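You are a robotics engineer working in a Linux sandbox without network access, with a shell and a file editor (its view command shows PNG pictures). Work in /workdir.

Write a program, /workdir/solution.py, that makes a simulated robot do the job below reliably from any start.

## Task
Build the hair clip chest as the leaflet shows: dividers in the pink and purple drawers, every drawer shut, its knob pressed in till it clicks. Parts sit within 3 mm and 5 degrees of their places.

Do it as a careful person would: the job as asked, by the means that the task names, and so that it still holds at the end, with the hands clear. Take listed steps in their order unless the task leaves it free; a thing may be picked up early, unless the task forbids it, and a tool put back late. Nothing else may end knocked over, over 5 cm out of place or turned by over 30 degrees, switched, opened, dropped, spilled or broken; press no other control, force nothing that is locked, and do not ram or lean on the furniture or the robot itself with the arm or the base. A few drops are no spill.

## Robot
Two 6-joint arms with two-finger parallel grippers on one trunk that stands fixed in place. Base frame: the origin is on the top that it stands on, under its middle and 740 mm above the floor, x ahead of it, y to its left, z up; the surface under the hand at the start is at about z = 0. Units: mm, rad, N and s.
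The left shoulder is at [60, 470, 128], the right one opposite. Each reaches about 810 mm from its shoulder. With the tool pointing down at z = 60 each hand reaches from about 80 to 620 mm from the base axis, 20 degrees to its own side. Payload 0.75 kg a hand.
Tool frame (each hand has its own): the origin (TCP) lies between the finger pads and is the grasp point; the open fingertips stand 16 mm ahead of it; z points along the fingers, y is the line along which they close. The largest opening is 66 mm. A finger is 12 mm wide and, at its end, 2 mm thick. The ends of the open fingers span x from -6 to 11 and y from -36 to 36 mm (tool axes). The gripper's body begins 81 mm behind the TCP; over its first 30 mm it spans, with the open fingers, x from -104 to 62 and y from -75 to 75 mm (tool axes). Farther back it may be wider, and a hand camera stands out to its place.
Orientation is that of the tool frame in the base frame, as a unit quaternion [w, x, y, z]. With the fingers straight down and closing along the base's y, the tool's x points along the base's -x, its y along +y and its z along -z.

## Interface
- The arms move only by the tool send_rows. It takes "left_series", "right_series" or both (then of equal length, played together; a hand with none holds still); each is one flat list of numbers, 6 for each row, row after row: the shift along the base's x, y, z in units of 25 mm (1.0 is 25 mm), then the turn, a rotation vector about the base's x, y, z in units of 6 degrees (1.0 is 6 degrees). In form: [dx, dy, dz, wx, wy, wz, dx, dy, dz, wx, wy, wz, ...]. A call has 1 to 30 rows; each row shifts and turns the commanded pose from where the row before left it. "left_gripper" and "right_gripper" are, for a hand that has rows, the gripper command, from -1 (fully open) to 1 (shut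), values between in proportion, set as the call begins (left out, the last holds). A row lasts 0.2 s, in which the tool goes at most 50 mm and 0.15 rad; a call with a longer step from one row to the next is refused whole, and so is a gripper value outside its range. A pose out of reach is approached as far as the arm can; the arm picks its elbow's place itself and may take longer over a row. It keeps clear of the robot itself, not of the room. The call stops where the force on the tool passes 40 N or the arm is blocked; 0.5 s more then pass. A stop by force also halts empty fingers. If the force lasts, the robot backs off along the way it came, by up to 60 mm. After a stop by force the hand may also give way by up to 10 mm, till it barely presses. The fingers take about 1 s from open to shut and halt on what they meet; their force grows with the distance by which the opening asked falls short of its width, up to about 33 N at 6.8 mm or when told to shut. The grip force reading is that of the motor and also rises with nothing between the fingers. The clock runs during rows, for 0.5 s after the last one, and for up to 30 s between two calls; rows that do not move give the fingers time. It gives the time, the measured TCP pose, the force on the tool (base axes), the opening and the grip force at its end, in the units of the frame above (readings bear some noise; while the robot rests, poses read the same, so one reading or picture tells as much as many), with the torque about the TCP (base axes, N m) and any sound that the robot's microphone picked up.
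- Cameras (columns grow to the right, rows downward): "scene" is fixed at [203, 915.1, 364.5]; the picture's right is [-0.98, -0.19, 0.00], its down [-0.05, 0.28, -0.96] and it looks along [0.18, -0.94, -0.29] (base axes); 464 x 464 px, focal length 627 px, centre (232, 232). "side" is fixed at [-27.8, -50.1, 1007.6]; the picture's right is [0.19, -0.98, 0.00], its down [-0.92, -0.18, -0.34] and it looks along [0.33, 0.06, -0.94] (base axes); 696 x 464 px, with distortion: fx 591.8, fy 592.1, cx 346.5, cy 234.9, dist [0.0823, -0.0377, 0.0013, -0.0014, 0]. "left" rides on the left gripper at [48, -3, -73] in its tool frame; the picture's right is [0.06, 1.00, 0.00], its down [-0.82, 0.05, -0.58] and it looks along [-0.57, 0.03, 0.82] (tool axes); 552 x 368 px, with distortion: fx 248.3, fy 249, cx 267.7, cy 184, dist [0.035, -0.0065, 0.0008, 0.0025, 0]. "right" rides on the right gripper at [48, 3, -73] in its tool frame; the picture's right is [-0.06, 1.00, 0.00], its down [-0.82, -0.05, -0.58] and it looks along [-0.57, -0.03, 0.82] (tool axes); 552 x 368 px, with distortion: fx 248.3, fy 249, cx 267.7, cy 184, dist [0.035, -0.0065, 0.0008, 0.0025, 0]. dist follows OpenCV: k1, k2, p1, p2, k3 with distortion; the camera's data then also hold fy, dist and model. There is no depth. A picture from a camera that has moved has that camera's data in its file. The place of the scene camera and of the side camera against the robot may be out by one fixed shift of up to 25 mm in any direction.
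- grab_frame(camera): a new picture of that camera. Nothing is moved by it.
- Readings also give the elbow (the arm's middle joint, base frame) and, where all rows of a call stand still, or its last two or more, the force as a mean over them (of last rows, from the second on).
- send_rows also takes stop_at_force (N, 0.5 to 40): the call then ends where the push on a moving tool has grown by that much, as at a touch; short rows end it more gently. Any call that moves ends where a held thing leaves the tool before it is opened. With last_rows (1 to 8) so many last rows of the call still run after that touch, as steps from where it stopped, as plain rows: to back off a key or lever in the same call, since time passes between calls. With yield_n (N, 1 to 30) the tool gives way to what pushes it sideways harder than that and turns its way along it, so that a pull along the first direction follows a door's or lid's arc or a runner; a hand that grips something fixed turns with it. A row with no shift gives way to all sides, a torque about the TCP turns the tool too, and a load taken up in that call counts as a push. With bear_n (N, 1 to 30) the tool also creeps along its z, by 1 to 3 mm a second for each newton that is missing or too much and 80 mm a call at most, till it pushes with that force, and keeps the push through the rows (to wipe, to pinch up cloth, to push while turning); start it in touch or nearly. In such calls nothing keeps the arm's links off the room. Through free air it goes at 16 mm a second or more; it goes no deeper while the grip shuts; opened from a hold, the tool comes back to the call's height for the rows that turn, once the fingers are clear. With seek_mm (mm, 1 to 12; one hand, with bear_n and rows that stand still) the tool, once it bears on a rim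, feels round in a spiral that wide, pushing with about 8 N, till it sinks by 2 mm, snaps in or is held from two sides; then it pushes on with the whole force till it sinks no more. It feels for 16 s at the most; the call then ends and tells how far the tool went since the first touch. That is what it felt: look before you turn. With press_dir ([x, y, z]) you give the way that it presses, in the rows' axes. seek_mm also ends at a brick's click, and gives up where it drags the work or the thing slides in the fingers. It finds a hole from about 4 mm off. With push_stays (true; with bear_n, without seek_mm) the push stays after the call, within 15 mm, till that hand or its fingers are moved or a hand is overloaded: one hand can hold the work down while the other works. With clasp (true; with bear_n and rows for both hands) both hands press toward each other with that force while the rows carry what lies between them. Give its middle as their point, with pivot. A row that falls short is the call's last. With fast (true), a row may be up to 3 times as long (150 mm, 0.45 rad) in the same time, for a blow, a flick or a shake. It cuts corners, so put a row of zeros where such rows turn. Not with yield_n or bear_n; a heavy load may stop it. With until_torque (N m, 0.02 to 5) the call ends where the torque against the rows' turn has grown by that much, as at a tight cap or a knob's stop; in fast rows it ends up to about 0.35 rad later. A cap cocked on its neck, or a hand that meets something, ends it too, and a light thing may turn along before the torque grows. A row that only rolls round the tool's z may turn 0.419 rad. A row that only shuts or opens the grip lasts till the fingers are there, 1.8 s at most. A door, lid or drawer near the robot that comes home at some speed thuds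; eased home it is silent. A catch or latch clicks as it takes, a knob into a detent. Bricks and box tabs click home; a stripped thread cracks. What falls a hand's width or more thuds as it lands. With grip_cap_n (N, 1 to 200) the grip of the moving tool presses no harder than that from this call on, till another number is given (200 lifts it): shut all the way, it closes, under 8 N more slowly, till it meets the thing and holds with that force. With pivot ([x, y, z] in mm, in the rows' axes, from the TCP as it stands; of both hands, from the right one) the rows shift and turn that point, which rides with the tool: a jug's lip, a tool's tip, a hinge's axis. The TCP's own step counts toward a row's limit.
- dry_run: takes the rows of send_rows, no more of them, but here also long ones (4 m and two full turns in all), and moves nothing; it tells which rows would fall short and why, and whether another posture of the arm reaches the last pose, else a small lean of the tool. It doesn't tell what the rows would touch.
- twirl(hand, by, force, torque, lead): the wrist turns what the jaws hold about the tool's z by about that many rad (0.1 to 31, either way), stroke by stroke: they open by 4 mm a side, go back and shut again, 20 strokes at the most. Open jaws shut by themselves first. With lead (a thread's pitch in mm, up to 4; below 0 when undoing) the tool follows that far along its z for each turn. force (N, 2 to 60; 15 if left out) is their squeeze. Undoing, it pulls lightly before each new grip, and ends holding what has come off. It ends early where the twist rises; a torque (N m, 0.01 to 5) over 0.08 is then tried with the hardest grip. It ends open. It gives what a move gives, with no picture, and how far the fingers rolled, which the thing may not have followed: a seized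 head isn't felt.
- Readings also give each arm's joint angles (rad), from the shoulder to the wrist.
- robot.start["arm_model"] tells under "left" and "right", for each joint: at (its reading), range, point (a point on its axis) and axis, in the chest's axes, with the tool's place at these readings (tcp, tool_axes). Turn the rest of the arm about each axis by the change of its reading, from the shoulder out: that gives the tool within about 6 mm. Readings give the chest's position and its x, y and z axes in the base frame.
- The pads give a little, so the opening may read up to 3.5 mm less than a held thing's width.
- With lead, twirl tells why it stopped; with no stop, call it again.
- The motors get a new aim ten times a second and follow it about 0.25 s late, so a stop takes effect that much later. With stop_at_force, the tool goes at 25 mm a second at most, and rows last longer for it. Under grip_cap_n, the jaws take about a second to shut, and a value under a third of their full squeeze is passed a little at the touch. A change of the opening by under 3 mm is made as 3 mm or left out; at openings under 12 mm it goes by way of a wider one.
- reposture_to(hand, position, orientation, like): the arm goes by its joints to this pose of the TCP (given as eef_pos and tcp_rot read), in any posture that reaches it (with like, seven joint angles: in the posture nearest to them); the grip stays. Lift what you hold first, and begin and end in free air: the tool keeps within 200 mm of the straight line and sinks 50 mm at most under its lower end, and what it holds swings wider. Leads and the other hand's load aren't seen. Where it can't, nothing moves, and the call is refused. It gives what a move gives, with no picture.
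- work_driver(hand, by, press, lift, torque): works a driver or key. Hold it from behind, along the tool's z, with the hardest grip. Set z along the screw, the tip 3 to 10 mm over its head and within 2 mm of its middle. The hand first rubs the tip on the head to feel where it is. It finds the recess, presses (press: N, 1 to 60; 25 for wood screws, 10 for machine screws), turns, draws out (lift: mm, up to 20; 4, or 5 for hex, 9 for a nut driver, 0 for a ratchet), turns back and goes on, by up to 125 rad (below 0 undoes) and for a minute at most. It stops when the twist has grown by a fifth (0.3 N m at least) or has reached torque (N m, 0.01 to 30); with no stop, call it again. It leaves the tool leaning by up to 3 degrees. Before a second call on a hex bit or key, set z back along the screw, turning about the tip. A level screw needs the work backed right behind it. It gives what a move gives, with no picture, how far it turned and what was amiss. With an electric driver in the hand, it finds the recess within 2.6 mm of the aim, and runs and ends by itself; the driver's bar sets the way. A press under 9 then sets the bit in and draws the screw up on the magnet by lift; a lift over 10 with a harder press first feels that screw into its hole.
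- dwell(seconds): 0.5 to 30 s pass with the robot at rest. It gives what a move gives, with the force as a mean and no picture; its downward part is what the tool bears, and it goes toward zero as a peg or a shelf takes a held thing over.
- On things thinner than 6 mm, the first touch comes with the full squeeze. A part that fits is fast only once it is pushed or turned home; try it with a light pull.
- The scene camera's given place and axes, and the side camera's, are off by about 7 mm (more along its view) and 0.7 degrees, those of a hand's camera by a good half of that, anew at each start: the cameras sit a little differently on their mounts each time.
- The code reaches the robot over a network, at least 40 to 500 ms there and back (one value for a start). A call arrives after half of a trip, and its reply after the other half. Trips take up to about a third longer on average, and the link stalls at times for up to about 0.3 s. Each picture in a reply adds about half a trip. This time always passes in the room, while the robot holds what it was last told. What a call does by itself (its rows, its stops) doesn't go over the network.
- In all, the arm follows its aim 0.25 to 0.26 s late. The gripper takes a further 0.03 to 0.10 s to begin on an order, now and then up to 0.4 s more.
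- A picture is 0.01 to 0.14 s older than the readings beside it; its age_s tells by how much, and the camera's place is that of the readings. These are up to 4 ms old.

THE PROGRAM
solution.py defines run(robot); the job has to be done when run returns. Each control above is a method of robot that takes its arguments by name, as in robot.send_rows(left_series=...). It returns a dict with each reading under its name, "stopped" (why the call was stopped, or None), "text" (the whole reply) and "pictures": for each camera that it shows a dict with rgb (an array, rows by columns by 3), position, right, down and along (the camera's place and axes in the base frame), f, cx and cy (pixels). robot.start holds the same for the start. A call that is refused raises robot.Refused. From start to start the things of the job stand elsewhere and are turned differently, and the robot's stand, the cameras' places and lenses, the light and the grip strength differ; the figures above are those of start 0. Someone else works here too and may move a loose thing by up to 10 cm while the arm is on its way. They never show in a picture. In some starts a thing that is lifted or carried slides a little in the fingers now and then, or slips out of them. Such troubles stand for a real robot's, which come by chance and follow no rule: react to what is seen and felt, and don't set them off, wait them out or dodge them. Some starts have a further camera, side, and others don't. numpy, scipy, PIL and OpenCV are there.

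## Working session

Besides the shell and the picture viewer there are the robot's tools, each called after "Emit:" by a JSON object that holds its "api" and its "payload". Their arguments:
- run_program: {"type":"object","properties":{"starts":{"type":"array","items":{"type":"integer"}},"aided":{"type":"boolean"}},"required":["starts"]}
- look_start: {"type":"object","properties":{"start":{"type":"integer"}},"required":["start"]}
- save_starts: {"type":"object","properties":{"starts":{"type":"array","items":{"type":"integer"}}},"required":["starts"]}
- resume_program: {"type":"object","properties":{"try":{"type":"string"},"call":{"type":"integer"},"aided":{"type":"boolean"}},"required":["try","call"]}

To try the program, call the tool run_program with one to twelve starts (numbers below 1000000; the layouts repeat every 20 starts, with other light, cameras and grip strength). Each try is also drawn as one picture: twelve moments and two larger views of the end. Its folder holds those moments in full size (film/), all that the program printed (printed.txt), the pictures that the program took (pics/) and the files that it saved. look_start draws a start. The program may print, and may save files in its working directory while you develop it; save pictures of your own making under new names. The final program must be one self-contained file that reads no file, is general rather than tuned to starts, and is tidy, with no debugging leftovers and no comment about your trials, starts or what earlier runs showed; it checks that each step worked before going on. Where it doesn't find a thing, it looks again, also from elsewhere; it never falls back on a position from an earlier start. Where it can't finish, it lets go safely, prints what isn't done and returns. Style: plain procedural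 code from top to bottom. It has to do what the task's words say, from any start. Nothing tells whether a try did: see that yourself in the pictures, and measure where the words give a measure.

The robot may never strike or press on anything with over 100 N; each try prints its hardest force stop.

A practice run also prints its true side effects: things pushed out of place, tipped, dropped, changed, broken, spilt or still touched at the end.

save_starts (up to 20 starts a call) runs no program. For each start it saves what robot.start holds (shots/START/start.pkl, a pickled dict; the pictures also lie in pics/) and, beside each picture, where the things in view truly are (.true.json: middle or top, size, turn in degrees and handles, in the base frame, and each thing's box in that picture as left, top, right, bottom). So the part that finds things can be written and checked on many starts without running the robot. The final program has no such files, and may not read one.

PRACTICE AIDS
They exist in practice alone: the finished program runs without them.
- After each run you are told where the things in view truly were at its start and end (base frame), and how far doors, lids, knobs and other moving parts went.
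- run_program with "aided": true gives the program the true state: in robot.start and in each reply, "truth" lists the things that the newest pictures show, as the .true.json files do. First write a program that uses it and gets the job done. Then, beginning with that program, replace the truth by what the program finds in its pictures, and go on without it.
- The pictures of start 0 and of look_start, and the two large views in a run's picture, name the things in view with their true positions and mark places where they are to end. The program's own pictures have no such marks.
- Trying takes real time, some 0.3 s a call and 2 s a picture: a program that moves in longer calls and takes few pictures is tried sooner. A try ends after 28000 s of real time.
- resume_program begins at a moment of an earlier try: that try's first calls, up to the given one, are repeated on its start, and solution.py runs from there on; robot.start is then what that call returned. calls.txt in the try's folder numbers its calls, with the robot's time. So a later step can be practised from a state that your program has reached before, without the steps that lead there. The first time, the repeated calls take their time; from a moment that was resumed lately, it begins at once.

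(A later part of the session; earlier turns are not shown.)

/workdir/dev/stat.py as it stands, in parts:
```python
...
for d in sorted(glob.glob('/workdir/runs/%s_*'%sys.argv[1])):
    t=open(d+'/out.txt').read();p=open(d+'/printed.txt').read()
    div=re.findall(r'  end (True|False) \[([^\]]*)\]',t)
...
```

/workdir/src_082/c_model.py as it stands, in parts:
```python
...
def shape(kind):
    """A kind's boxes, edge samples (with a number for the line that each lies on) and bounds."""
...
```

Emit:
{"api": "run_program", "payload": {"starts": [282,283,284,285,286,287,288,289,290,291,292,293]}}

```text
start 282: the program ran to its end; ended at 1250 s after 665 calls; force stops 0; side effects: none; picture: runs/082_start282/film.png
truly, at the start (base frame, mm): clip chest base middle [370.0, 22.0, 32.0], turned -113.0 degrees; chest tier middle [307.0, 385.0, 27.0], turned -90.0 degrees; chest tier middle [439.0, 385.0, 27.0], turned -90.0 degrees; chest top middle [454.0, 228.0, 22.0], turned -90.0 degrees; purple chest drawer middle [439.0, -238.0, 21.0], turned -90.0 degrees; white drawer divider middle [366.0, 283.0, 19.0], turned 0.0 degrees; purple chest drawer middle [319.0, -152.0, 21.0], turned -90.0 degrees; white drawer divider middle [366.0, 248.0, 19.0], turned 0.0 degrees; green chest drawer middle [319.0, -324.0, 21.0], turned -90.0 degrees; green chest drawer middle [439.0, -152.0, 21.0], turned -90.0 degrees; pink chest drawer middle [319.0, -238.0, 21.0], turned -90.0 degrees; white drawer divider middle [366.0, 213.0, 19.0], turned 0.0 degrees; pink chest drawer middle [439.0, -324.0, 21.0], turned -90.0 degrees; white drawer divider middle [366.0, 178.0, 19.0], turned 0.0 degrees; drawer knob middle [275.0, 270.0, 16.0], turned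 90.0 degrees; drawer knob middle [275.0, 230.0, 16.0], turned 90.0 degrees
truly, at the end (base frame, mm): clip chest base middle [349.0, -1.0, 32.0], turned -91.0 degrees; chest tier middle [350.0, -1.0, 80.0], turned -91.0 degrees; chest tier middle [350.0, -1.0, 119.0], turned -91.0 degrees; chest top middle [350.0, -1.0, 153.0], turned -91.0 degrees; purple chest drawer middle [347.0, -32.0, 39.0], turned -91.0 degrees; purple chest drawer middle [347.0, 31.0, 39.0], turned -91.0 degrees; white drawer divider middle [351.0, 31.0, 118.0], turned -91.0 degrees; green chest drawer middle [347.0, -32.0, 78.0], turned -91.0 degrees; green chest drawer middle [348.0, 31.0, 78.0], turned -91.0 degrees; pink chest drawer middle [348.0, 31.0, 117.0], turned -91.0 degrees; white drawer divider middle [350.0, -33.0, 40.0], turned -91.0 degrees; pink chest drawer middle [347.0, -32.0, 117.0], turned -91.0 degrees; white drawer divider middle [350.0, 31.0, 40.0], turned 89.0 degrees; drawer knob middle [295.0, -31.0, 117.0], turned -91.0 degrees; drawer knob middle [296.0, 31.0, 78.0], turned 89.0 degrees; drawer knob middle [295.0, -32.0, 39.0], turned 89.0 degrees

start 283: the program ran to its end; ended at 1218 s after 825 calls; force stops 0; side effects: none; picture: runs/082_start283/film.png
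truly, at the start (base frame, mm): clip chest base middle [403.0, 19.0, 32.0], turned -83.0 degrees; chest tier middle [307.0, 385.0, 27.0], turned -90.0 degrees; chest tier middle [439.0, 385.0, 27.0], turned -90.0 degrees; chest top middle [454.0, 228.0, 22.0], turned -90.0 degrees; purple chest drawer middle [426.0, -240.0, 21.0], turned -95.0 degrees; white drawer divider middle [366.0, 283.0, 19.0], turned 0.0 degrees; purple chest drawer middle [314.0, -144.0, 21.0], turned -95.0 degrees; white drawer divider middle [366.0, 248.0, 19.0], turned 0.0 degrees; green chest drawer middle [299.0, -315.0, 21.0], turned -95.0 degrees; green chest drawer middle [434.0, -154.0, 21.0], turned -95.0 degrees; pink chest drawer middle [307.0, -230.0, 21.0], turned -95.0 degrees; white drawer divider middle [366.0, 213.0, 19.0], turned 0.0 degrees; pink chest drawer middle [419.0, -326.0, 21.0], turned -95.0 degrees; white drawer divider middle [366.0, 178.0, 19.0], turned 0.0 degrees; drawer knob middle [275.0, 270.0, 16.0], turned 90.0 degrees; drawer knob middle [275.0, 230.0, 16.0], turned 90.0 degrees
truly, at the end (base frame, mm): clip chest base middle [346.0, -6.0, 32.0], turned -90.0 degrees; chest tier middle [307.0, 385.0, 27.0], turned -90.0 degrees; chest tier middle [439.0, 385.0, 27.0], turned -90.0 degrees; chest top middle [454.0, 228.0, 22.0], turned -90.0 degrees; purple chest drawer middle [344.0, -37.0, 39.0], turned -90.0 degrees; white drawer divider middle [366.0, 283.0, 19.0], turned 0.0 degrees; purple chest drawer middle [343.0, 26.0, 39.0], turned -90.0 degrees; white drawer divider middle [366.0, 248.0, 19.0], turned 0.0 degrees; green chest drawer middle [299.0, -315.0, 21.0], turned -95.0 degrees; green chest drawer middle [434.0, -154.0, 21.0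], turned -95.0 degrees; pink chest drawer middle [307.0, -230.0, 21.0], turned -95.0 degrees; white drawer divider middle [366.0, 226.0, 15.0], turned 0.0 degrees; pink chest drawer middle [419.0, -326.0, 21.0], turned -95.0 degrees; white drawer divider middle [347.0, 26.0, 40.0], turned -90.0 degrees; drawer knob middle [275.0, 270.0, 16.0], turned 90.0 degrees; drawer knob middle [275.0, 230.0, 16.0], turned 90.0 degrees
Trouble: stopped in row 3 (left hand): the held thing left the tool; the commanded pose is now the measured one
Trouble: divider 3 has missed its slot
Trouble: divider 3 does not go in
Trouble: divider 3 does not go in
Trouble: divider 3 does not go in
Trouble: divider 3 does not go in
Trouble: divider 3 does not go in
Not done: their dividers, first tier, green drawers, second tier, pink drawers, their dividers, top, knobs

start 284: the program ran to its end; ended at 1426 s after 660 calls; force stops 0; side effects: none; picture: runs/082_start284/film.png
truly, at the start (base frame, mm): clip chest base middle [401.0, 36.0, 32.0], turned -166.0 degrees; chest tier middle [307.0, 385.0, 27.0], turned -90.0 degrees; chest tier middle [439.0, 385.0, 27.0], turned -90.0 degrees; chest top middle [454.0, 228.0, 22.0], turned -90.0 degrees; purple chest drawer middle [435.0, -258.0, 21.0], turned -88.0 degrees; white drawer divider middle [366.0, 283.0, 19.0], turned 0.0 degrees; purple chest drawer middle [312.0, -176.0, 21.0], turned -88.0 degrees; white drawer divider middle [366.0, 248.0, 19.0], turned 0.0 degrees; green chest drawer middle [318.0, -348.0, 21.0], turned -88.0 degrees; green chest drawer middle [432.0, -172.0, 21.0], turned -88.0 degrees; pink chest drawer middle [315.0, -262.0, 21.0], turned -88.0 degrees; white drawer divider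 middle [366.0, 213.0, 19.0], turned 0.0 degrees; pink chest drawer middle [438.0, -344.0, 21.0], turned -88.0 degrees; white drawer divider middle [366.0, 178.0, 19.0], turned 0.0 degrees; drawer knob middle [275.0, 270.0, 16.0], turned 90.0 degrees; drawer knob middle [275.0, 230.0, 16.0], turned 90.0 degrees
truly, at the end (base frame, mm): clip chest base middle [345.0, 0.0, 32.0], turned -90.0 degrees; chest tier middle [345.0, 0.0, 80.0], turned -90.0 degrees; chest tier middle [345.0, 0.0, 119.0], turned -90.0 degrees; chest top middle [345.0, 0.0, 153.0], turned -90.0 degrees; purple chest drawer middle [342.0, -32.0, 39.0], turned -91.0 degrees; white drawer divider middle [345.0, -31.0, 118.0], turned 90.0 degrees; purple chest drawer middle [343.0, 31.0, 39.0], turned -90.0 degrees; white drawer divider middle [346.0, 32.0, 118.0], turned -90.0 degrees; green chest drawer middle [342.0, -32.0, 78.0], turned -90.0 degrees; green chest drawer middle [342.0, 31.0, 78.0], turned -90.0 degrees; pink chest drawer middle [343.0, 32.0, 117.0], turned -90.0 degrees; white drawer divider middle [345.0, -32.0, 40.0], turned -91.0 degrees; pink chest drawer middle [342.0, -32.0, 117.0], turned -90.0 degrees; white drawer divider middle [346.0, 32.0, 40.0], turned 90.0 degrees; drawer knob middle [290.0, -32.0, 117.0], turned 90.0 degrees; drawer knob middle [291.0, 31.0, 78.0], turned -90.0 degrees

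start 285: the program ran to its end; ended at 1516 s after 694 calls; force stops 0; side effects: none; picture: runs/082_start285/film.png
truly, at the start (base frame, mm): clip chest base middle [362.0, 29.0, 32.0], turned -142.0 degrees; chest tier middle [307.0, 385.0, 27.0], turned -90.0 degrees; chest tier middle [439.0, 385.0, 27.0], turned -90.0 degrees; chest top middle [454.0, 228.0, 22.0], turned -90.0 degrees; purple chest drawer middle [434.0, -249.0, 21.0], turned -87.0 degrees; white drawer divider middle [366.0, 283.0, 19.0], turned 0.0 degrees; purple chest drawer middle [309.0, -170.0, 21.0], turned -87.0 degrees; white drawer divider middle [366.0, 248.0, 19.0], turned 0.0 degrees; green chest drawer middle [319.0, -342.0, 21.0], turned -87.0 degrees; green chest drawer middle [429.0, -163.0, 21.0], turned -87.0 degrees; pink chest drawer middle [314.0, -256.0, 21.0], turned -87.0 degrees; white drawer divider middle [366.0, 213.0, 19.0], turned 0.0 degrees; pink chest drawer middle [439.0, -335.0, 21.0], turned -87.0 degrees; white drawer divider middle [366.0, 178.0, 19.0], turned 0.0 degrees; drawer knob middle [275.0, 270.0, 16.0], turned 90.0 degrees; drawer knob middle [275.0, 230.0, 16.0], turned 90.0 degrees
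truly, at the end (base frame, mm): clip chest base middle [354.0, -2.0, 32.0], turned -90.0 degrees; chest tier middle [353.0, -2.0, 80.0], turned -90.0 degrees; chest tier middle [353.0, -2.0, 119.0], turned -90.0 degrees; chest top middle [353.0, -1.0, 153.0], turned -90.0 degrees; purple chest drawer middle [352.0, -33.0, 39.0], turned -90.0 degrees; white drawer divider middle [354.0, -32.0, 118.0], turned -90.0 degrees; purple chest drawer middle [351.0, 30.0, 39.0], turned -90.0 degrees; white drawer divider middle [354.0, 30.0, 118.0], turned -90.0 degrees; green chest drawer middle [351.0, -33.0, 78.0], turned -90.0 degrees; green chest drawer middle [351.0, 30.0, 78.0], turned -90.0 degrees; pink chest drawer middle [351.0, 30.0, 117.0], turned -90.0 degrees; white drawer divider middle [354.0, -33.0, 40.0], turned -90.0 degrees; pink chest drawer middle [351.0, -33.0, 117.0], turned -90.0 degrees; white drawer divider middle [354.0, 30.0, 40.0], turned -90.0 degrees; drawer knob middle [299.0, -33.0, 117.0], turned -90.0 degrees; drawer knob middle [299.0, -33.0, 78.0], turned 90.0 degrees

start 286: the program ran to its end; ended at 1450 s after 717 calls; force stops 0; side effects: none; picture: runs/082_start286/film.png
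truly, at the start (base frame, mm): clip chest base middle [395.0, 9.0, 32.0], turned -95.0 degrees; chest tier middle [307.0, 385.0, 27.0], turned -90.0 degrees; chest tier middle [439.0, 385.0, 27.0], turned -90.0 degrees; chest top middle [454.0, 228.0, 22.0], turned -90.0 degrees; purple chest drawer middle [430.0, -241.0, 21.0], turned -92.0 degrees; white drawer divider middle [366.0, 283.0, 19.0], turned 0.0 degrees; purple chest drawer middle [313.0, -152.0, 21.0], turned -92.0 degrees; white drawer divider middle [366.0, 248.0, 19.0], turned 0.0 degrees; green chest drawer middle [308.0, -324.0, 21.0], turned -92.0 degrees; green chest drawer middle [433.0, -155.0, 21.0], turned -92.0 degrees; pink chest drawer middle [311.0, -238.0, 21.0], turned -92.0 degrees; white drawer divider middle [366.0, 213.0, 19.0], turned 0.0 degrees; pink chest drawer middle [428.0, -327.0, 21.0], turned -92.0 degrees; white drawer divider middle [366.0, 178.0, 19.0], turned 0.0 degrees; drawer knob middle [275.0, 270.0, 16.0], turned 90.0 degrees; drawer knob middle [275.0, 230.0, 16.0], turned 90.0 degrees
truly, at the end (base frame, mm): clip chest base middle [346.0, 0.0, 32.0], turned -90.0 degrees; chest tier middle [346.0, 0.0, 80.0], turned -90.0 degrees; chest tier middle [346.0, 0.0, 119.0], turned -90.0 degrees; chest top middle [346.0, 0.0, 153.0], turned -90.0 degrees; purple chest drawer middle [344.0, -32.0, 39.0], turned -90.0 degrees; purple chest drawer middle [343.0, 31.0, 39.0], turned -90.0 degrees; white drawer divider middle [346.0, 32.0, 118.0], turned -90.0 degrees; green chest drawer middle [344.0, -32.0, 78.0], turned -90.0 degrees; green chest drawer middle [344.0, 32.0, 78.0], turned -90.0 degrees; pink chest drawer middle [344.0, 32.0, 117.0], turned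 -90.0 degrees; white drawer divider middle [347.0, -31.0, 40.0], turned 90.0 degrees; pink chest drawer middle [344.0, -32.0, 117.0], turned -90.0 degrees; white drawer divider middle [346.0, 31.0, 40.0], turned -90.0 degrees; drawer knob middle [292.0, -32.0, 117.0], turned 90.0 degrees; drawer knob middle [292.0, 32.0, 78.0], turned 90.0 degrees; drawer knob middle [292.0, -31.0, 39.0], turned -90.0 degrees

start 287: the program ran to its end; ended at 1274 s after 671 calls; force stops 0; side effects: none; picture: runs/082_start287/film.png
truly, at the start (base frame, mm): clip chest base middle [382.0, 32.0, 32.0], turned -167.0 degrees; chest tier middle [307.0, 385.0, 27.0], turned -90.0 degrees; chest tier middle [439.0, 385.0, 27.0], turned -90.0 degrees; chest top middle [454.0, 228.0, 22.0], turned -90.0 degrees; purple chest drawer middle [421.0, -236.0, 21.0], turned -91.0 degrees; white drawer divider middle [366.0, 283.0, 19.0], turned 0.0 degrees; purple chest drawer middle [303.0, -148.0, 21.0], turned -91.0 degrees; white drawer divider middle [366.0, 248.0, 19.0], turned 0.0 degrees; green chest drawer middle [300.0, -320.0, 21.0], turned -91.0 degrees; green chest drawer middle [423.0, -150.0, 21.0], turned -91.0 degrees; pink chest drawer middle [301.0, -234.0, 21.0], turned -91.0 degrees; white drawer divider middle [366.0, 213.0, 19.0], turned 0.0 degrees; pink chest drawer middle [420.0, -322.0, 21.0], turned -91.0 degrees; white drawer divider middle [366.0, 178.0, 19.0], turned 0.0 degrees; drawer knob middle [275.0, 270.0, 16.0], turned 90.0 degrees; drawer knob middle [275.0, 230.0, 16.0], turned 90.0 degrees
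truly, at the end (base frame, mm): clip chest base middle [342.0, 4.0, 32.0], turned -90.0 degrees; chest tier middle [342.0, 4.0, 80.0], turned -90.0 degrees; chest tier middle [343.0, 4.0, 119.0], turned -90.0 degrees; chest top middle [342.0, 4.0, 153.0], turned -90.0 degrees; purple chest drawer middle [340.0, -28.0, 39.0], turned -90.0 degrees; white drawer divider middle [343.0, -28.0, 118.0], turned 90.0 degrees; purple chest drawer middle [340.0, 36.0, 39.0], turned -90.0 degrees; white drawer divider middle [343.0, 36.0, 118.0], turned -90.0 degrees; green chest drawer middle [340.0, -28.0, 78.0], turned -90.0 degrees; green chest drawer middle [340.0, 35.0, 78.0], turned -90.0 degrees; pink chest drawer middle [340.0, 36.0, 117.0], turned -90.0 degrees; white drawer divider middle [343.0, -27.0, 40.0], turned -90.0 degrees; pink chest drawer middle [340.0, -28.0, 117.0], turned -90.0 degrees; white drawer divider middle [342.0, 36.0, 40.0], turned -90.0 degrees; drawer knob middle [288.0, -28.0, 117.0], turned 90.0 degrees; drawer knob middle [288.0, -28.0, 78.0], turned -90.0 degrees

start 288: the program ran to its end; ended at 1346 s after 696 calls; force stops 0; side effects: none; picture: runs/082_start288/film.png
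truly, at the start (base frame, mm): clip chest base middle [419.0, 45.0, 32.0], turned -6.0 degrees; chest tier middle [307.0, 385.0, 27.0], turned -90.0 degrees; chest tier middle [439.0, 385.0, 27.0], turned -90.0 degrees; chest top middle [454.0, 228.0, 22.0], turned -90.0 degrees; purple chest drawer middle [430.0, -247.0, 21.0], turned -93.0 degrees; white drawer divider middle [366.0, 283.0, 19.0], turned 0.0 degrees; purple chest drawer middle [314.0, -155.0, 21.0], turned -93.0 degrees; white drawer divider middle [366.0, 248.0, 19.0], turned 0.0 degrees; green chest drawer middle [306.0, -327.0, 21.0], turned -93.0 degrees; green chest drawer middle [434.0, -161.0, 21.0], turned -93.0 degrees; pink chest drawer middle [310.0, -241.0, 21.0], turned -93.0 degrees; white drawer divider middle [366.0, 213.0, 19.0], turned 0.0 degrees; pink chest drawer middle [426.0, -333.0, 21.0], turned -93.0 degrees; white drawer divider middle [366.0, 178.0, 19.0], turned 0.0 degrees; drawer knob middle [275.0, 270.0, 16.0], turned 90.0 degrees; drawer knob middle [275.0, 230.0, 16.0], turned 90.0 degrees
truly, at the end (base frame, mm): clip chest base middle [351.0, 2.0, 32.0], turned -93.0 degrees; chest tier middle [352.0, 3.0, 80.0], turned -93.0 degrees; chest tier middle [352.0, 3.0, 119.0], turned -93.0 degrees; chest top middle [352.0, 3.0, 153.0], turned -93.0 degrees; purple chest drawer middle [347.0, -29.0, 39.0], turned -94.0 degrees; white drawer divider middle [351.0, -28.0, 118.0], turned 87.0 degrees; purple chest drawer middle [351.0, 34.0, 39.0], turned -93.0 degrees; white drawer divider middle [354.0, 35.0, 118.0], turned 87.0 degrees; green chest drawer middle [348.0, -28.0, 78.0], turned -93.0 degrees; green chest drawer middle [351.0, 35.0, 78.0], turned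 -93.0 degrees; pink chest drawer middle [352.0, 35.0, 117.0], turned -93.0 degrees; white drawer divider middle [350.0, -29.0, 40.0], turned 87.0 degrees; pink chest drawer middle [348.0, -28.0, 117.0], turned -93.0 degrees; white drawer divider middle [354.0, 34.0, 40.0], turned 87.0 degrees; drawer knob middle [296.0, -25.0, 117.0], turned -93.0 degrees; drawer knob middle [299.0, 38.0, 78.0], turned 87.0 degrees

start 289: the program ran to its end; ended at 1778 s after 851 calls; force stops 0; side effects: none; picture: runs/082_start289/film.png
truly, at the start (base frame, mm): clip chest base middle [368.0, 22.0, 32.0], turned 36.0 degrees; chest tier middle [305.0, 405.0, 27.0], turned -1.0 degrees; chest tier middle [439.0, 385.0, 27.0], turned -90.0 degrees; chest top middle [454.0, 228.0, 22.0], turned -90.0 degrees; purple chest drawer middle [422.0, -247.0, 21.0], turned -85.0 degrees; white drawer divider middle [366.0, 283.0, 19.0], turned 0.0 degrees; purple chest drawer middle [295.0, -171.0, 21.0], turned -85.0 degrees; white drawer divider middle [366.0, 248.0, 19.0], turned 0.0 degrees; green chest drawer middle [309.0, -343.0, 21.0], turned -85.0 degrees; green chest drawer middle [414.0, -161.0, 21.0], turned -85.0 degrees; pink chest drawer middle [302.0, -257.0, 21.0], turned -85.0 degrees; white drawer divider middle [366.0, 213.0, 19.0], turned 0.0 degrees; pink chest drawer middle [429.0, -332.0, 21.0], turned -85.0 degrees; white drawer divider middle [366.0, 178.0, 19.0], turned 0.0 degrees; drawer knob middle [321.0, 314.0, 12.0], turned 32.0 degrees; drawer knob middle [289.0, 320.0, 12.0], turned 68.0 degrees
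truly, at the end (base frame, mm): clip chest base middle [342.0, -4.0, 32.0], turned -91.0 degrees; chest tier middle [342.0, -4.0, 80.0], turned -91.0 degrees; chest tier middle [342.0, -4.0, 119.0], turned -91.0 degrees; chest top middle [343.0, -3.0, 153.0], turned -90.0 degrees; purple chest drawer middle [339.0, -36.0, 39.0], turned -90.0 degrees; white drawer divider middle [343.0, -35.0, 118.0], turned 90.0 degrees; purple chest drawer middle [340.0, 28.0, 39.0], turned -91.0 degrees; white drawer divider middle [343.0, 29.0, 118.0], turned -90.0 degrees; green chest drawer middle [339.0, -36.0, 78.0], turned -90.0 degrees; green chest drawer middle [340.0, 28.0, 78.0], turned -90.0 degrees; pink chest drawer middle [340.0, 28.0, 117.0], turned -90.0 degrees; white drawer divider middle [342.0, -36.0, 40.0], turned 90.0 degrees; pink chest drawer middle [340.0, -35.0, 117.0], turned -90.0 degrees; white drawer divider middle [343.0, 27.0, 40.0], turned 90.0 degrees; drawer knob middle [288.0, -35.0, 117.0], turned 90.0 degrees; drawer knob middle [288.0, 29.0, 117.0], turned 90.0 degrees
Trouble: stopped in row 7 (left hand): the held thing left the tool; the commanded pose is now the measured one
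Trouble: knob 3 is not where it was

start 290: the program ran to its end; ended at 1477 s after 689 calls; force stops 0; side effects: none; picture: runs/082_start290/film.png
truly, at the start (base frame, mm): clip chest base middle [390.0, -69.0, 32.0], turned -167.0 degrees; chest tier middle [307.0, 285.0, 27.0], turned -90.0 degrees; chest tier middle [439.0, 285.0, 27.0], turned -90.0 degrees; chest top middle [454.0, 128.0, 22.0], turned -90.0 degrees; purple chest drawer middle [439.0, -347.0, 21.0], turned -90.0 degrees; white drawer divider middle [366.0, 183.0, 19.0], turned 0.0 degrees; purple chest drawer middle [319.0, -260.0, 21.0], turned -90.0 degrees; white drawer divider middle [366.0, 148.0, 19.0], turned 0.0 degrees; green chest drawer middle [318.0, -432.0, 21.0], turned -90.0 degrees; green chest drawer middle [439.0, -261.0, 21.0], turned -90.0 degrees; pink chest drawer middle [319.0, -346.0, 21.0], turned -90.0 degrees; white drawer divider middle [366.0, 113.0, 19.0], turned 0.0 degrees; pink chest drawer middle [438.0, -433.0, 21.0], turned -90.0 degrees; white drawer divider middle [366.0, 78.0, 19.0], turned 0.0 degrees; drawer knob middle [275.0, 170.0, 16.0], turned 90.0 degrees; drawer knob middle [275.0, 130.0, 16.0], turned 90.0 degrees
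truly, at the end (base frame, mm): clip chest base middle [335.0, -55.0, 32.0], turned -106.0 degrees; chest tier middle [335.0, -55.0, 80.0], turned -106.0 degrees; chest tier middle [334.0, -55.0, 119.0], turned -106.0 degrees; chest top middle [334.0, -55.0, 153.0], turned -106.0 degrees; purple chest drawer middle [324.0, -85.0, 39.0], turned -106.0 degrees; white drawer divider middle [327.0, -86.0, 118.0], turned 74.0 degrees; purple chest drawer middle [341.0, -24.0, 39.0], turned -105.0 degrees; white drawer divider middle [344.0, -24.0, 118.0], turned -106.0 degrees; green chest drawer middle [324.0, -84.0, 78.0], turned -106.0 degrees; green chest drawer middle [341.0, -24.0, 78.0], turned -106.0 degrees; pink chest drawer middle [340.0, -24.0, 117.0], turned -106.0 degrees; white drawer divider middle [328.0, -85.0, 40.0], turned 74.0 degrees; pink chest drawer middle [323.0, -85.0, 117.0], turned -106.0 degrees; white drawer divider middle [344.0, -25.0, 40.0], turned -106.0 degrees; drawer knob middle [273.0, -71.0, 117.0], turned -105.0 degrees; drawer knob middle [274.0, -70.0, 78.0], turned -106.0 degrees
Trouble: top does not go down

start 291: the program ran to its end; ended at 1533 s after 826 calls; force stops 0; side effects: none; picture: runs/082_start291/film.png
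truly, at the start (base frame, mm): clip chest base middle [338.0, 28.0, 32.0], turned -96.0 degrees; chest tier middle [257.0, 385.0, 27.0], turned -90.0 degrees; chest tier middle [389.0, 385.0, 27.0], turned -90.0 degrees; chest top middle [404.0, 228.0, 22.0], turned -90.0 degrees; purple chest drawer middle [381.0, -268.0, 21.0], turned -87.0 degrees; white drawer divider middle [316.0, 283.0, 19.0], turned 0.0 degrees; purple chest drawer middle [256.0, -188.0, 21.0], turned -87.0 degrees; white drawer divider middle [316.0, 248.0, 19.0], turned 0.0 degrees; green chest drawer middle [266.0, -360.0, 21.0], turned -87.0 degrees; green chest drawer middle [376.0, -182.0, 21.0], turned -87.0 degrees; pink chest drawer middle [261.0, -274.0, 21.0], turned -87.0 degrees; white drawer divider middle [316.0, 213.0, 19.0], turned 0.0 degrees; pink chest drawer middle [385.0, -353.0, 21.0], turned -87.0 degrees; white drawer divider middle [316.0, 178.0, 19.0], turned 0.0 degrees; drawer knob middle [225.0, 270.0, 16.0], turned 90.0 degrees; drawer knob middle [225.0, 230.0, 16.0], turned 90.0 degrees
truly, at the end (base frame, mm): clip chest base middle [342.0, -4.0, 32.0], turned -91.0 degrees; chest tier middle [343.0, -4.0, 119.0], turned -91.0 degrees; chest tier middle [343.0, -4.0, 80.0], turned -91.0 degrees; chest top middle [343.0, -4.0, 153.0], turned -91.0 degrees; purple chest drawer middle [340.0, -35.0, 39.0], turned -91.0 degrees; white drawer divider middle [343.0, -35.0, 118.0], turned 89.0 degrees; purple chest drawer middle [341.0, 27.0, 39.0], turned -91.0 degrees; white drawer divider middle [344.0, 27.0, 118.0], turned -91.0 degrees; green chest drawer middle [340.0, -36.0, 78.0], turned -91.0 degrees; green chest drawer middle [341.0, 27.0, 78.0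], turned -91.0 degrees; pink chest drawer middle [341.0, 28.0, 117.0], turned -91.0 degrees; white drawer divider middle [343.0, -35.0, 40.0], turned -91.0 degrees; pink chest drawer middle [340.0, -36.0, 117.0], turned -91.0 degrees; white drawer divider middle [344.0, 27.0, 40.0], turned 89.0 degrees; drawer knob middle [289.0, 28.0, 117.0], turned 89.0 degrees; drawer knob middle [289.0, 28.0, 78.0], turned 89.0 degrees
Trouble: base is not where it was
Trouble: divider 2 can't be lined up
Trouble: pink 2 has not gone in

start 292: the program ran to its end; ended at 1456 s after 703 calls; force stops 0; side effects: none; picture: runs/082_start292/film.png
truly, at the start (base frame, mm): clip chest base middle [410.0, 34.0, 32.0], turned -172.0 degrees; chest tier middle [307.0, 385.0, 27.0], turned -90.0 degrees; chest tier middle [439.0, 385.0, 27.0], turned -90.0 degrees; chest top middle [454.0, 228.0, 22.0], turned -90.0 degrees; purple chest drawer middle [423.0, -250.0, 21.0], turned -89.0 degrees; white drawer divider middle [366.0, 283.0, 19.0], turned 0.0 degrees; purple chest drawer middle [302.0, -166.0, 21.0], turned -89.0 degrees; white drawer divider middle [366.0, 248.0, 19.0], turned 0.0 degrees; green chest drawer middle [304.0, -338.0, 21.0], turned -89.0 degrees; green chest drawer middle [422.0, -164.0, 21.0], turned -89.0 degrees; pink chest drawer middle [303.0, -252.0, 21.0], turned -89.0 degrees; white drawer divider middle [366.0, 213.0, 19.0], turned 0.0 degrees; pink chest drawer middle [424.0, -336.0, 21.0], turned -89.0 degrees; white drawer divider middle [366.0, 178.0, 19.0], turned 0.0 degrees; drawer knob middle [275.0, 270.0, 16.0], turned 90.0 degrees; drawer knob middle [275.0, 230.0, 16.0], turned 90.0 degrees
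truly, at the end (base frame, mm): clip chest base middle [352.0, 2.0, 32.0], turned -90.0 degrees; chest tier middle [352.0, 1.0, 80.0], turned -90.0 degrees; chest tier middle [352.0, 1.0, 119.0], turned -90.0 degrees; chest top middle [352.0, 1.0, 153.0], turned -90.0 degrees; purple chest drawer middle [350.0, -30.0, 39.0], turned -90.0 degrees; white drawer divider middle [353.0, -31.0, 118.0], turned -90.0 degrees; purple chest drawer middle [350.0, 33.0, 39.0], turned -89.0 degrees; white drawer divider middle [353.0, 33.0, 118.0], turned -90.0 degrees; green chest drawer middle [350.0, -30.0, 78.0], turned -90.0 degrees; green chest drawer middle [350.0, 33.0, 78.0], turned -90.0 degrees; pink chest drawer middle [350.0, 33.0, 117.0], turned -90.0 degrees; white drawer divider middle [353.0, -30.0, 40.0], turned 91.0 degrees; pink chest drawer middle [349.0, -30.0, 117.0], turned -90.0 degrees; white drawer divider middle [353.0, 33.0, 40.0], turned -90.0 degrees; drawer knob middle [297.0, -30.0, 117.0], turned -90.0 degrees; drawer knob middle [298.0, -31.0, 78.0], turned 90.0 degrees
Trouble: pink 1 is not where it was

start 293: the program ran to its end; ended at 1345 s after 674 calls; force stops 0; side effects: none; picture: runs/082_start293/film.png
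truly, at the start (base frame, mm): clip chest base middle [372.0, 16.0, 32.0], turned 148.0 degrees; chest tier middle [307.0, 385.0, 27.0], turned -90.0 degrees; chest tier middle [439.0, 385.0, 27.0], turned -90.0 degrees; chest top middle [454.0, 228.0, 22.0], turned -90.0 degrees; purple chest drawer middle [423.0, -262.0, 21.0], turned -91.0 degrees; white drawer divider middle [366.0, 283.0, 19.0], turned 0.0 degrees; purple chest drawer middle [305.0, -173.0, 21.0], turned -91.0 degrees; white drawer divider middle [366.0, 248.0, 19.0], turned 0.0 degrees; green chest drawer middle [301.0, -345.0, 21.0], turned -91.0 degrees; green chest drawer middle [425.0, -176.0, 21.0], turned -91.0 degrees; pink chest drawer middle [303.0, -259.0, 21.0], turned -91.0 degrees; white drawer divider middle [366.0, 213.0, 19.0], turned 0.0 degrees; pink chest drawer middle [421.0, -348.0, 21.0], turned -91.0 degrees; white drawer divider middle [366.0, 178.0, 19.0], turned 0.0 degrees; drawer knob middle [275.0, 270.0, 16.0], turned 90.0 degrees; drawer knob middle [275.0, 230.0, 16.0], turned 90.0 degrees
truly, at the end (base frame, mm): clip chest base middle [345.0, -1.0, 32.0], turned -89.0 degrees; chest tier middle [345.0, 0.0, 80.0], turned -89.0 degrees; chest tier middle [346.0, 0.0, 119.0], turned -89.0 degrees; chest top middle [345.0, 0.0, 153.0], turned -89.0 degrees; purple chest drawer middle [343.0, -32.0, 39.0], turned -89.0 degrees; purple chest drawer middle [342.0, 31.0, 39.0], turned -89.0 degrees; white drawer divider middle [346.0, 32.0, 118.0], turned 91.0 degrees; green chest drawer middle [343.0, -32.0, 78.0], turned -89.0 degrees; green chest drawer middle [343.0, 31.0, 78.0], turned -89.0 degrees; pink chest drawer middle [343.0, 31.0, 117.0], turned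 -89.0 degrees; white drawer divider middle [346.0, -32.0, 40.0], turned -89.0 degrees; pink chest drawer middle [344.0, -32.0, 117.0], turned -89.0 degrees; white drawer divider middle [345.0, 31.0, 40.0], turned -89.0 degrees; drawer knob middle [292.0, -32.0, 117.0], turned -89.0 degrees; drawer knob middle [291.0, -33.0, 78.0], turned 91.0 degrees; drawer knob middle [291.0, -33.0, 39.0], turned 91.0 degrees
```

```bash
cd /workdir && cmp solution.py final_082.py && python3 - <<'EOF'
import glob,cv2,numpy as np,os
ims=[]
for s in range(282,294):
    f=sorted(glob.glob('runs/082_start%d/pics/*_left.png'%s),key=lambda p:int(os.path.basename(p).split('_')[0]))[-1]
    im=cv2.imread(f);im=np.clip(255*(im/np.percentile(im,99.5))**.8,0,255).astype(np.uint8)
    ims.append(cv2.putText(im,str(s),(5,25),0,.8,(0,0,255),2))
cv2.imwrite('v/a.jpg',np.vstack([np.hstack(ims[i:i+3]) for i in range(0,12,3)]))
print(sorted(os.listdir('runs/082_start282/film')))
EOF
```

```text
['00_0s.png', '01_54s.png', '02_95s.png', '03_138s.png', '04_196s.png', '05_277s.png', '06_436s.png', '07_603s.png', '08_782s.png', '09_919s.png', '10_1080s.png', '11_1250s.png']
```

View /workdir/v/a.jpg

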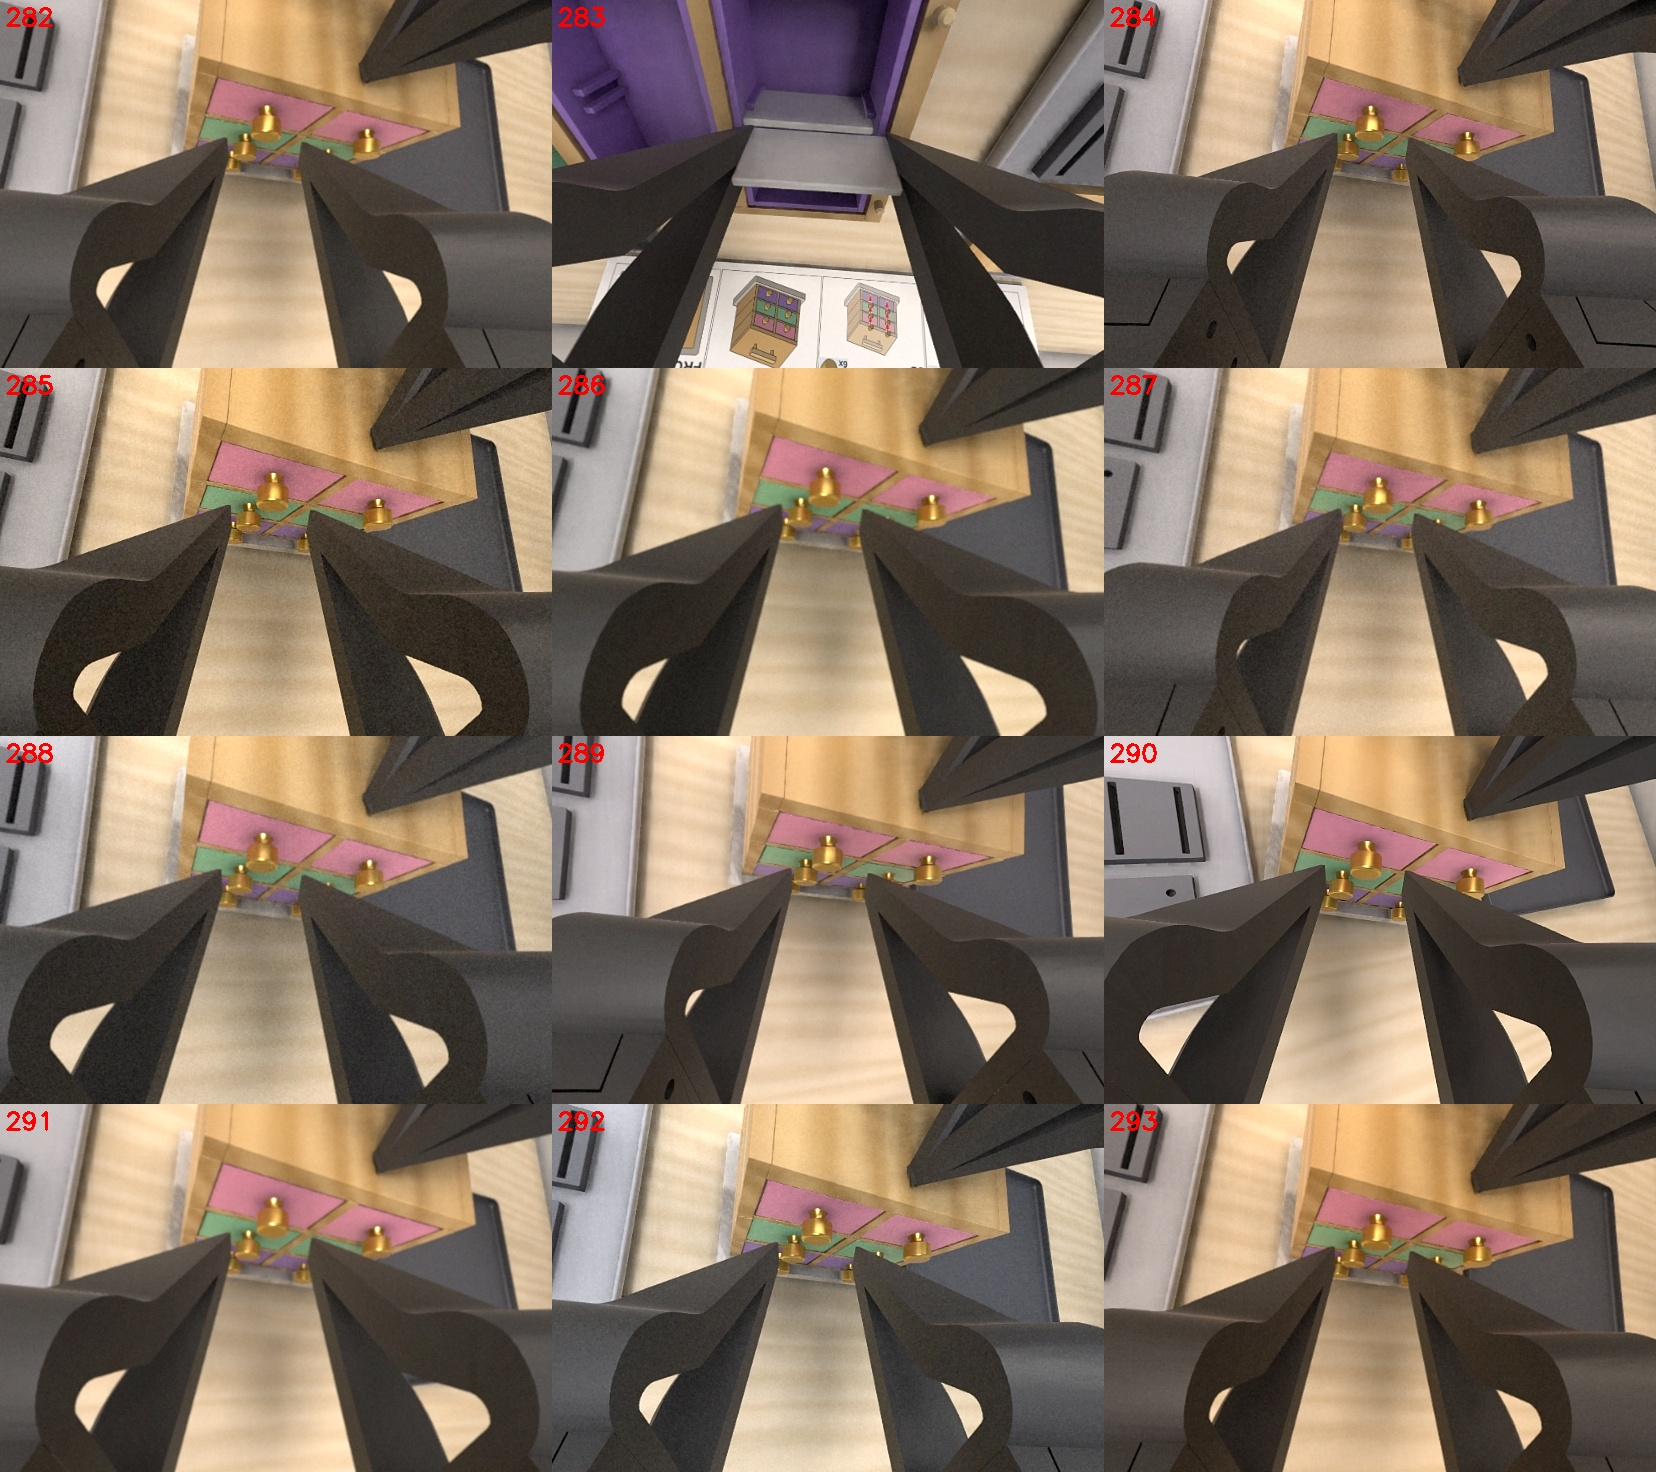

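```bash
cd /workdir && python3 - <<'EOF'
import glob,cv2,numpy as np,os,re
ims=[]
for s in range(282,294):
    im=cv2.imread(sorted(glob.glob('runs/082_start%d/film/*'%s))[-1]);k=520/im.shape[1]
    ims.append(cv2.putText(cv2.resize(im,(520,int(im.shape[0]*k))),str(s),(5,25),0,.8,(0,0,255),2))
h=max(i.shape[0] for i in ims);ims=[np.pad(i,((0,h-i.shape[0]),(0,0),(0,0))) for i in ims]
cv2.imwrite('v/a.jpg',np.vstack([np.hstack(ims[i:i+3]) for i in range(0,12,3)]))
n=sl=0
for d in sorted(glob.glob('runs/0[5-8]*')):
    if not os.path.exists(d+'/printed.txt') or d[5:8] in('080','081','077','078','073','074','075'): continue
    t=open(d+'/printed.txt').read();n+=1;sl+=t.count('left the tool')
    if 'Not done' in t:
        L=[re.sub(r'stopped in row \d+ |; the commanded.*|Trouble: ','',l)[:48] for l in t.split('\n') if l.startswith('Trouble')]
        print(d[5:],'|'.join(list(dict.fromkeys(L))[-3:]))
print(n,'runs',sl,'slips')
EOF
```

```text
059_start162 the arm fell short
059_start164 green 2 sticks|green 2 is not where it was|no pink part can be taken
060_start162 the arm fell short
065_start191 no loose base part is to be seen
067_start209 green 1 is not where it was|(right hand): the held thing left the tool|the arm fell short
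067_start211 no loose tier part is to be seen
071_start211 purple 1 is out of reach
076_start261 knob 3 does not find its hole|knob 5 has fallen out|knob 5 is not where it was
076_start269 knob 6 is not where it was|knob 6 has fallen out|knob 6 is out of reach
079_start273 green 2 is not where it was|(left hand): the held thing left the tool|no loose top part is to be seen
079_start279 (right hand): the held thing left the tool|(left hand): the held thing left the tool|no loose top part is to be seen
079_start281 (right hand): the force on the tool passed its l|a pose on the way is out of reach|knob 6 is not in its hole
082_start283 (left hand): the held thing left the tool|divider 3 has missed its slot|divider 3 does not go in
131 runs 18 slips
```

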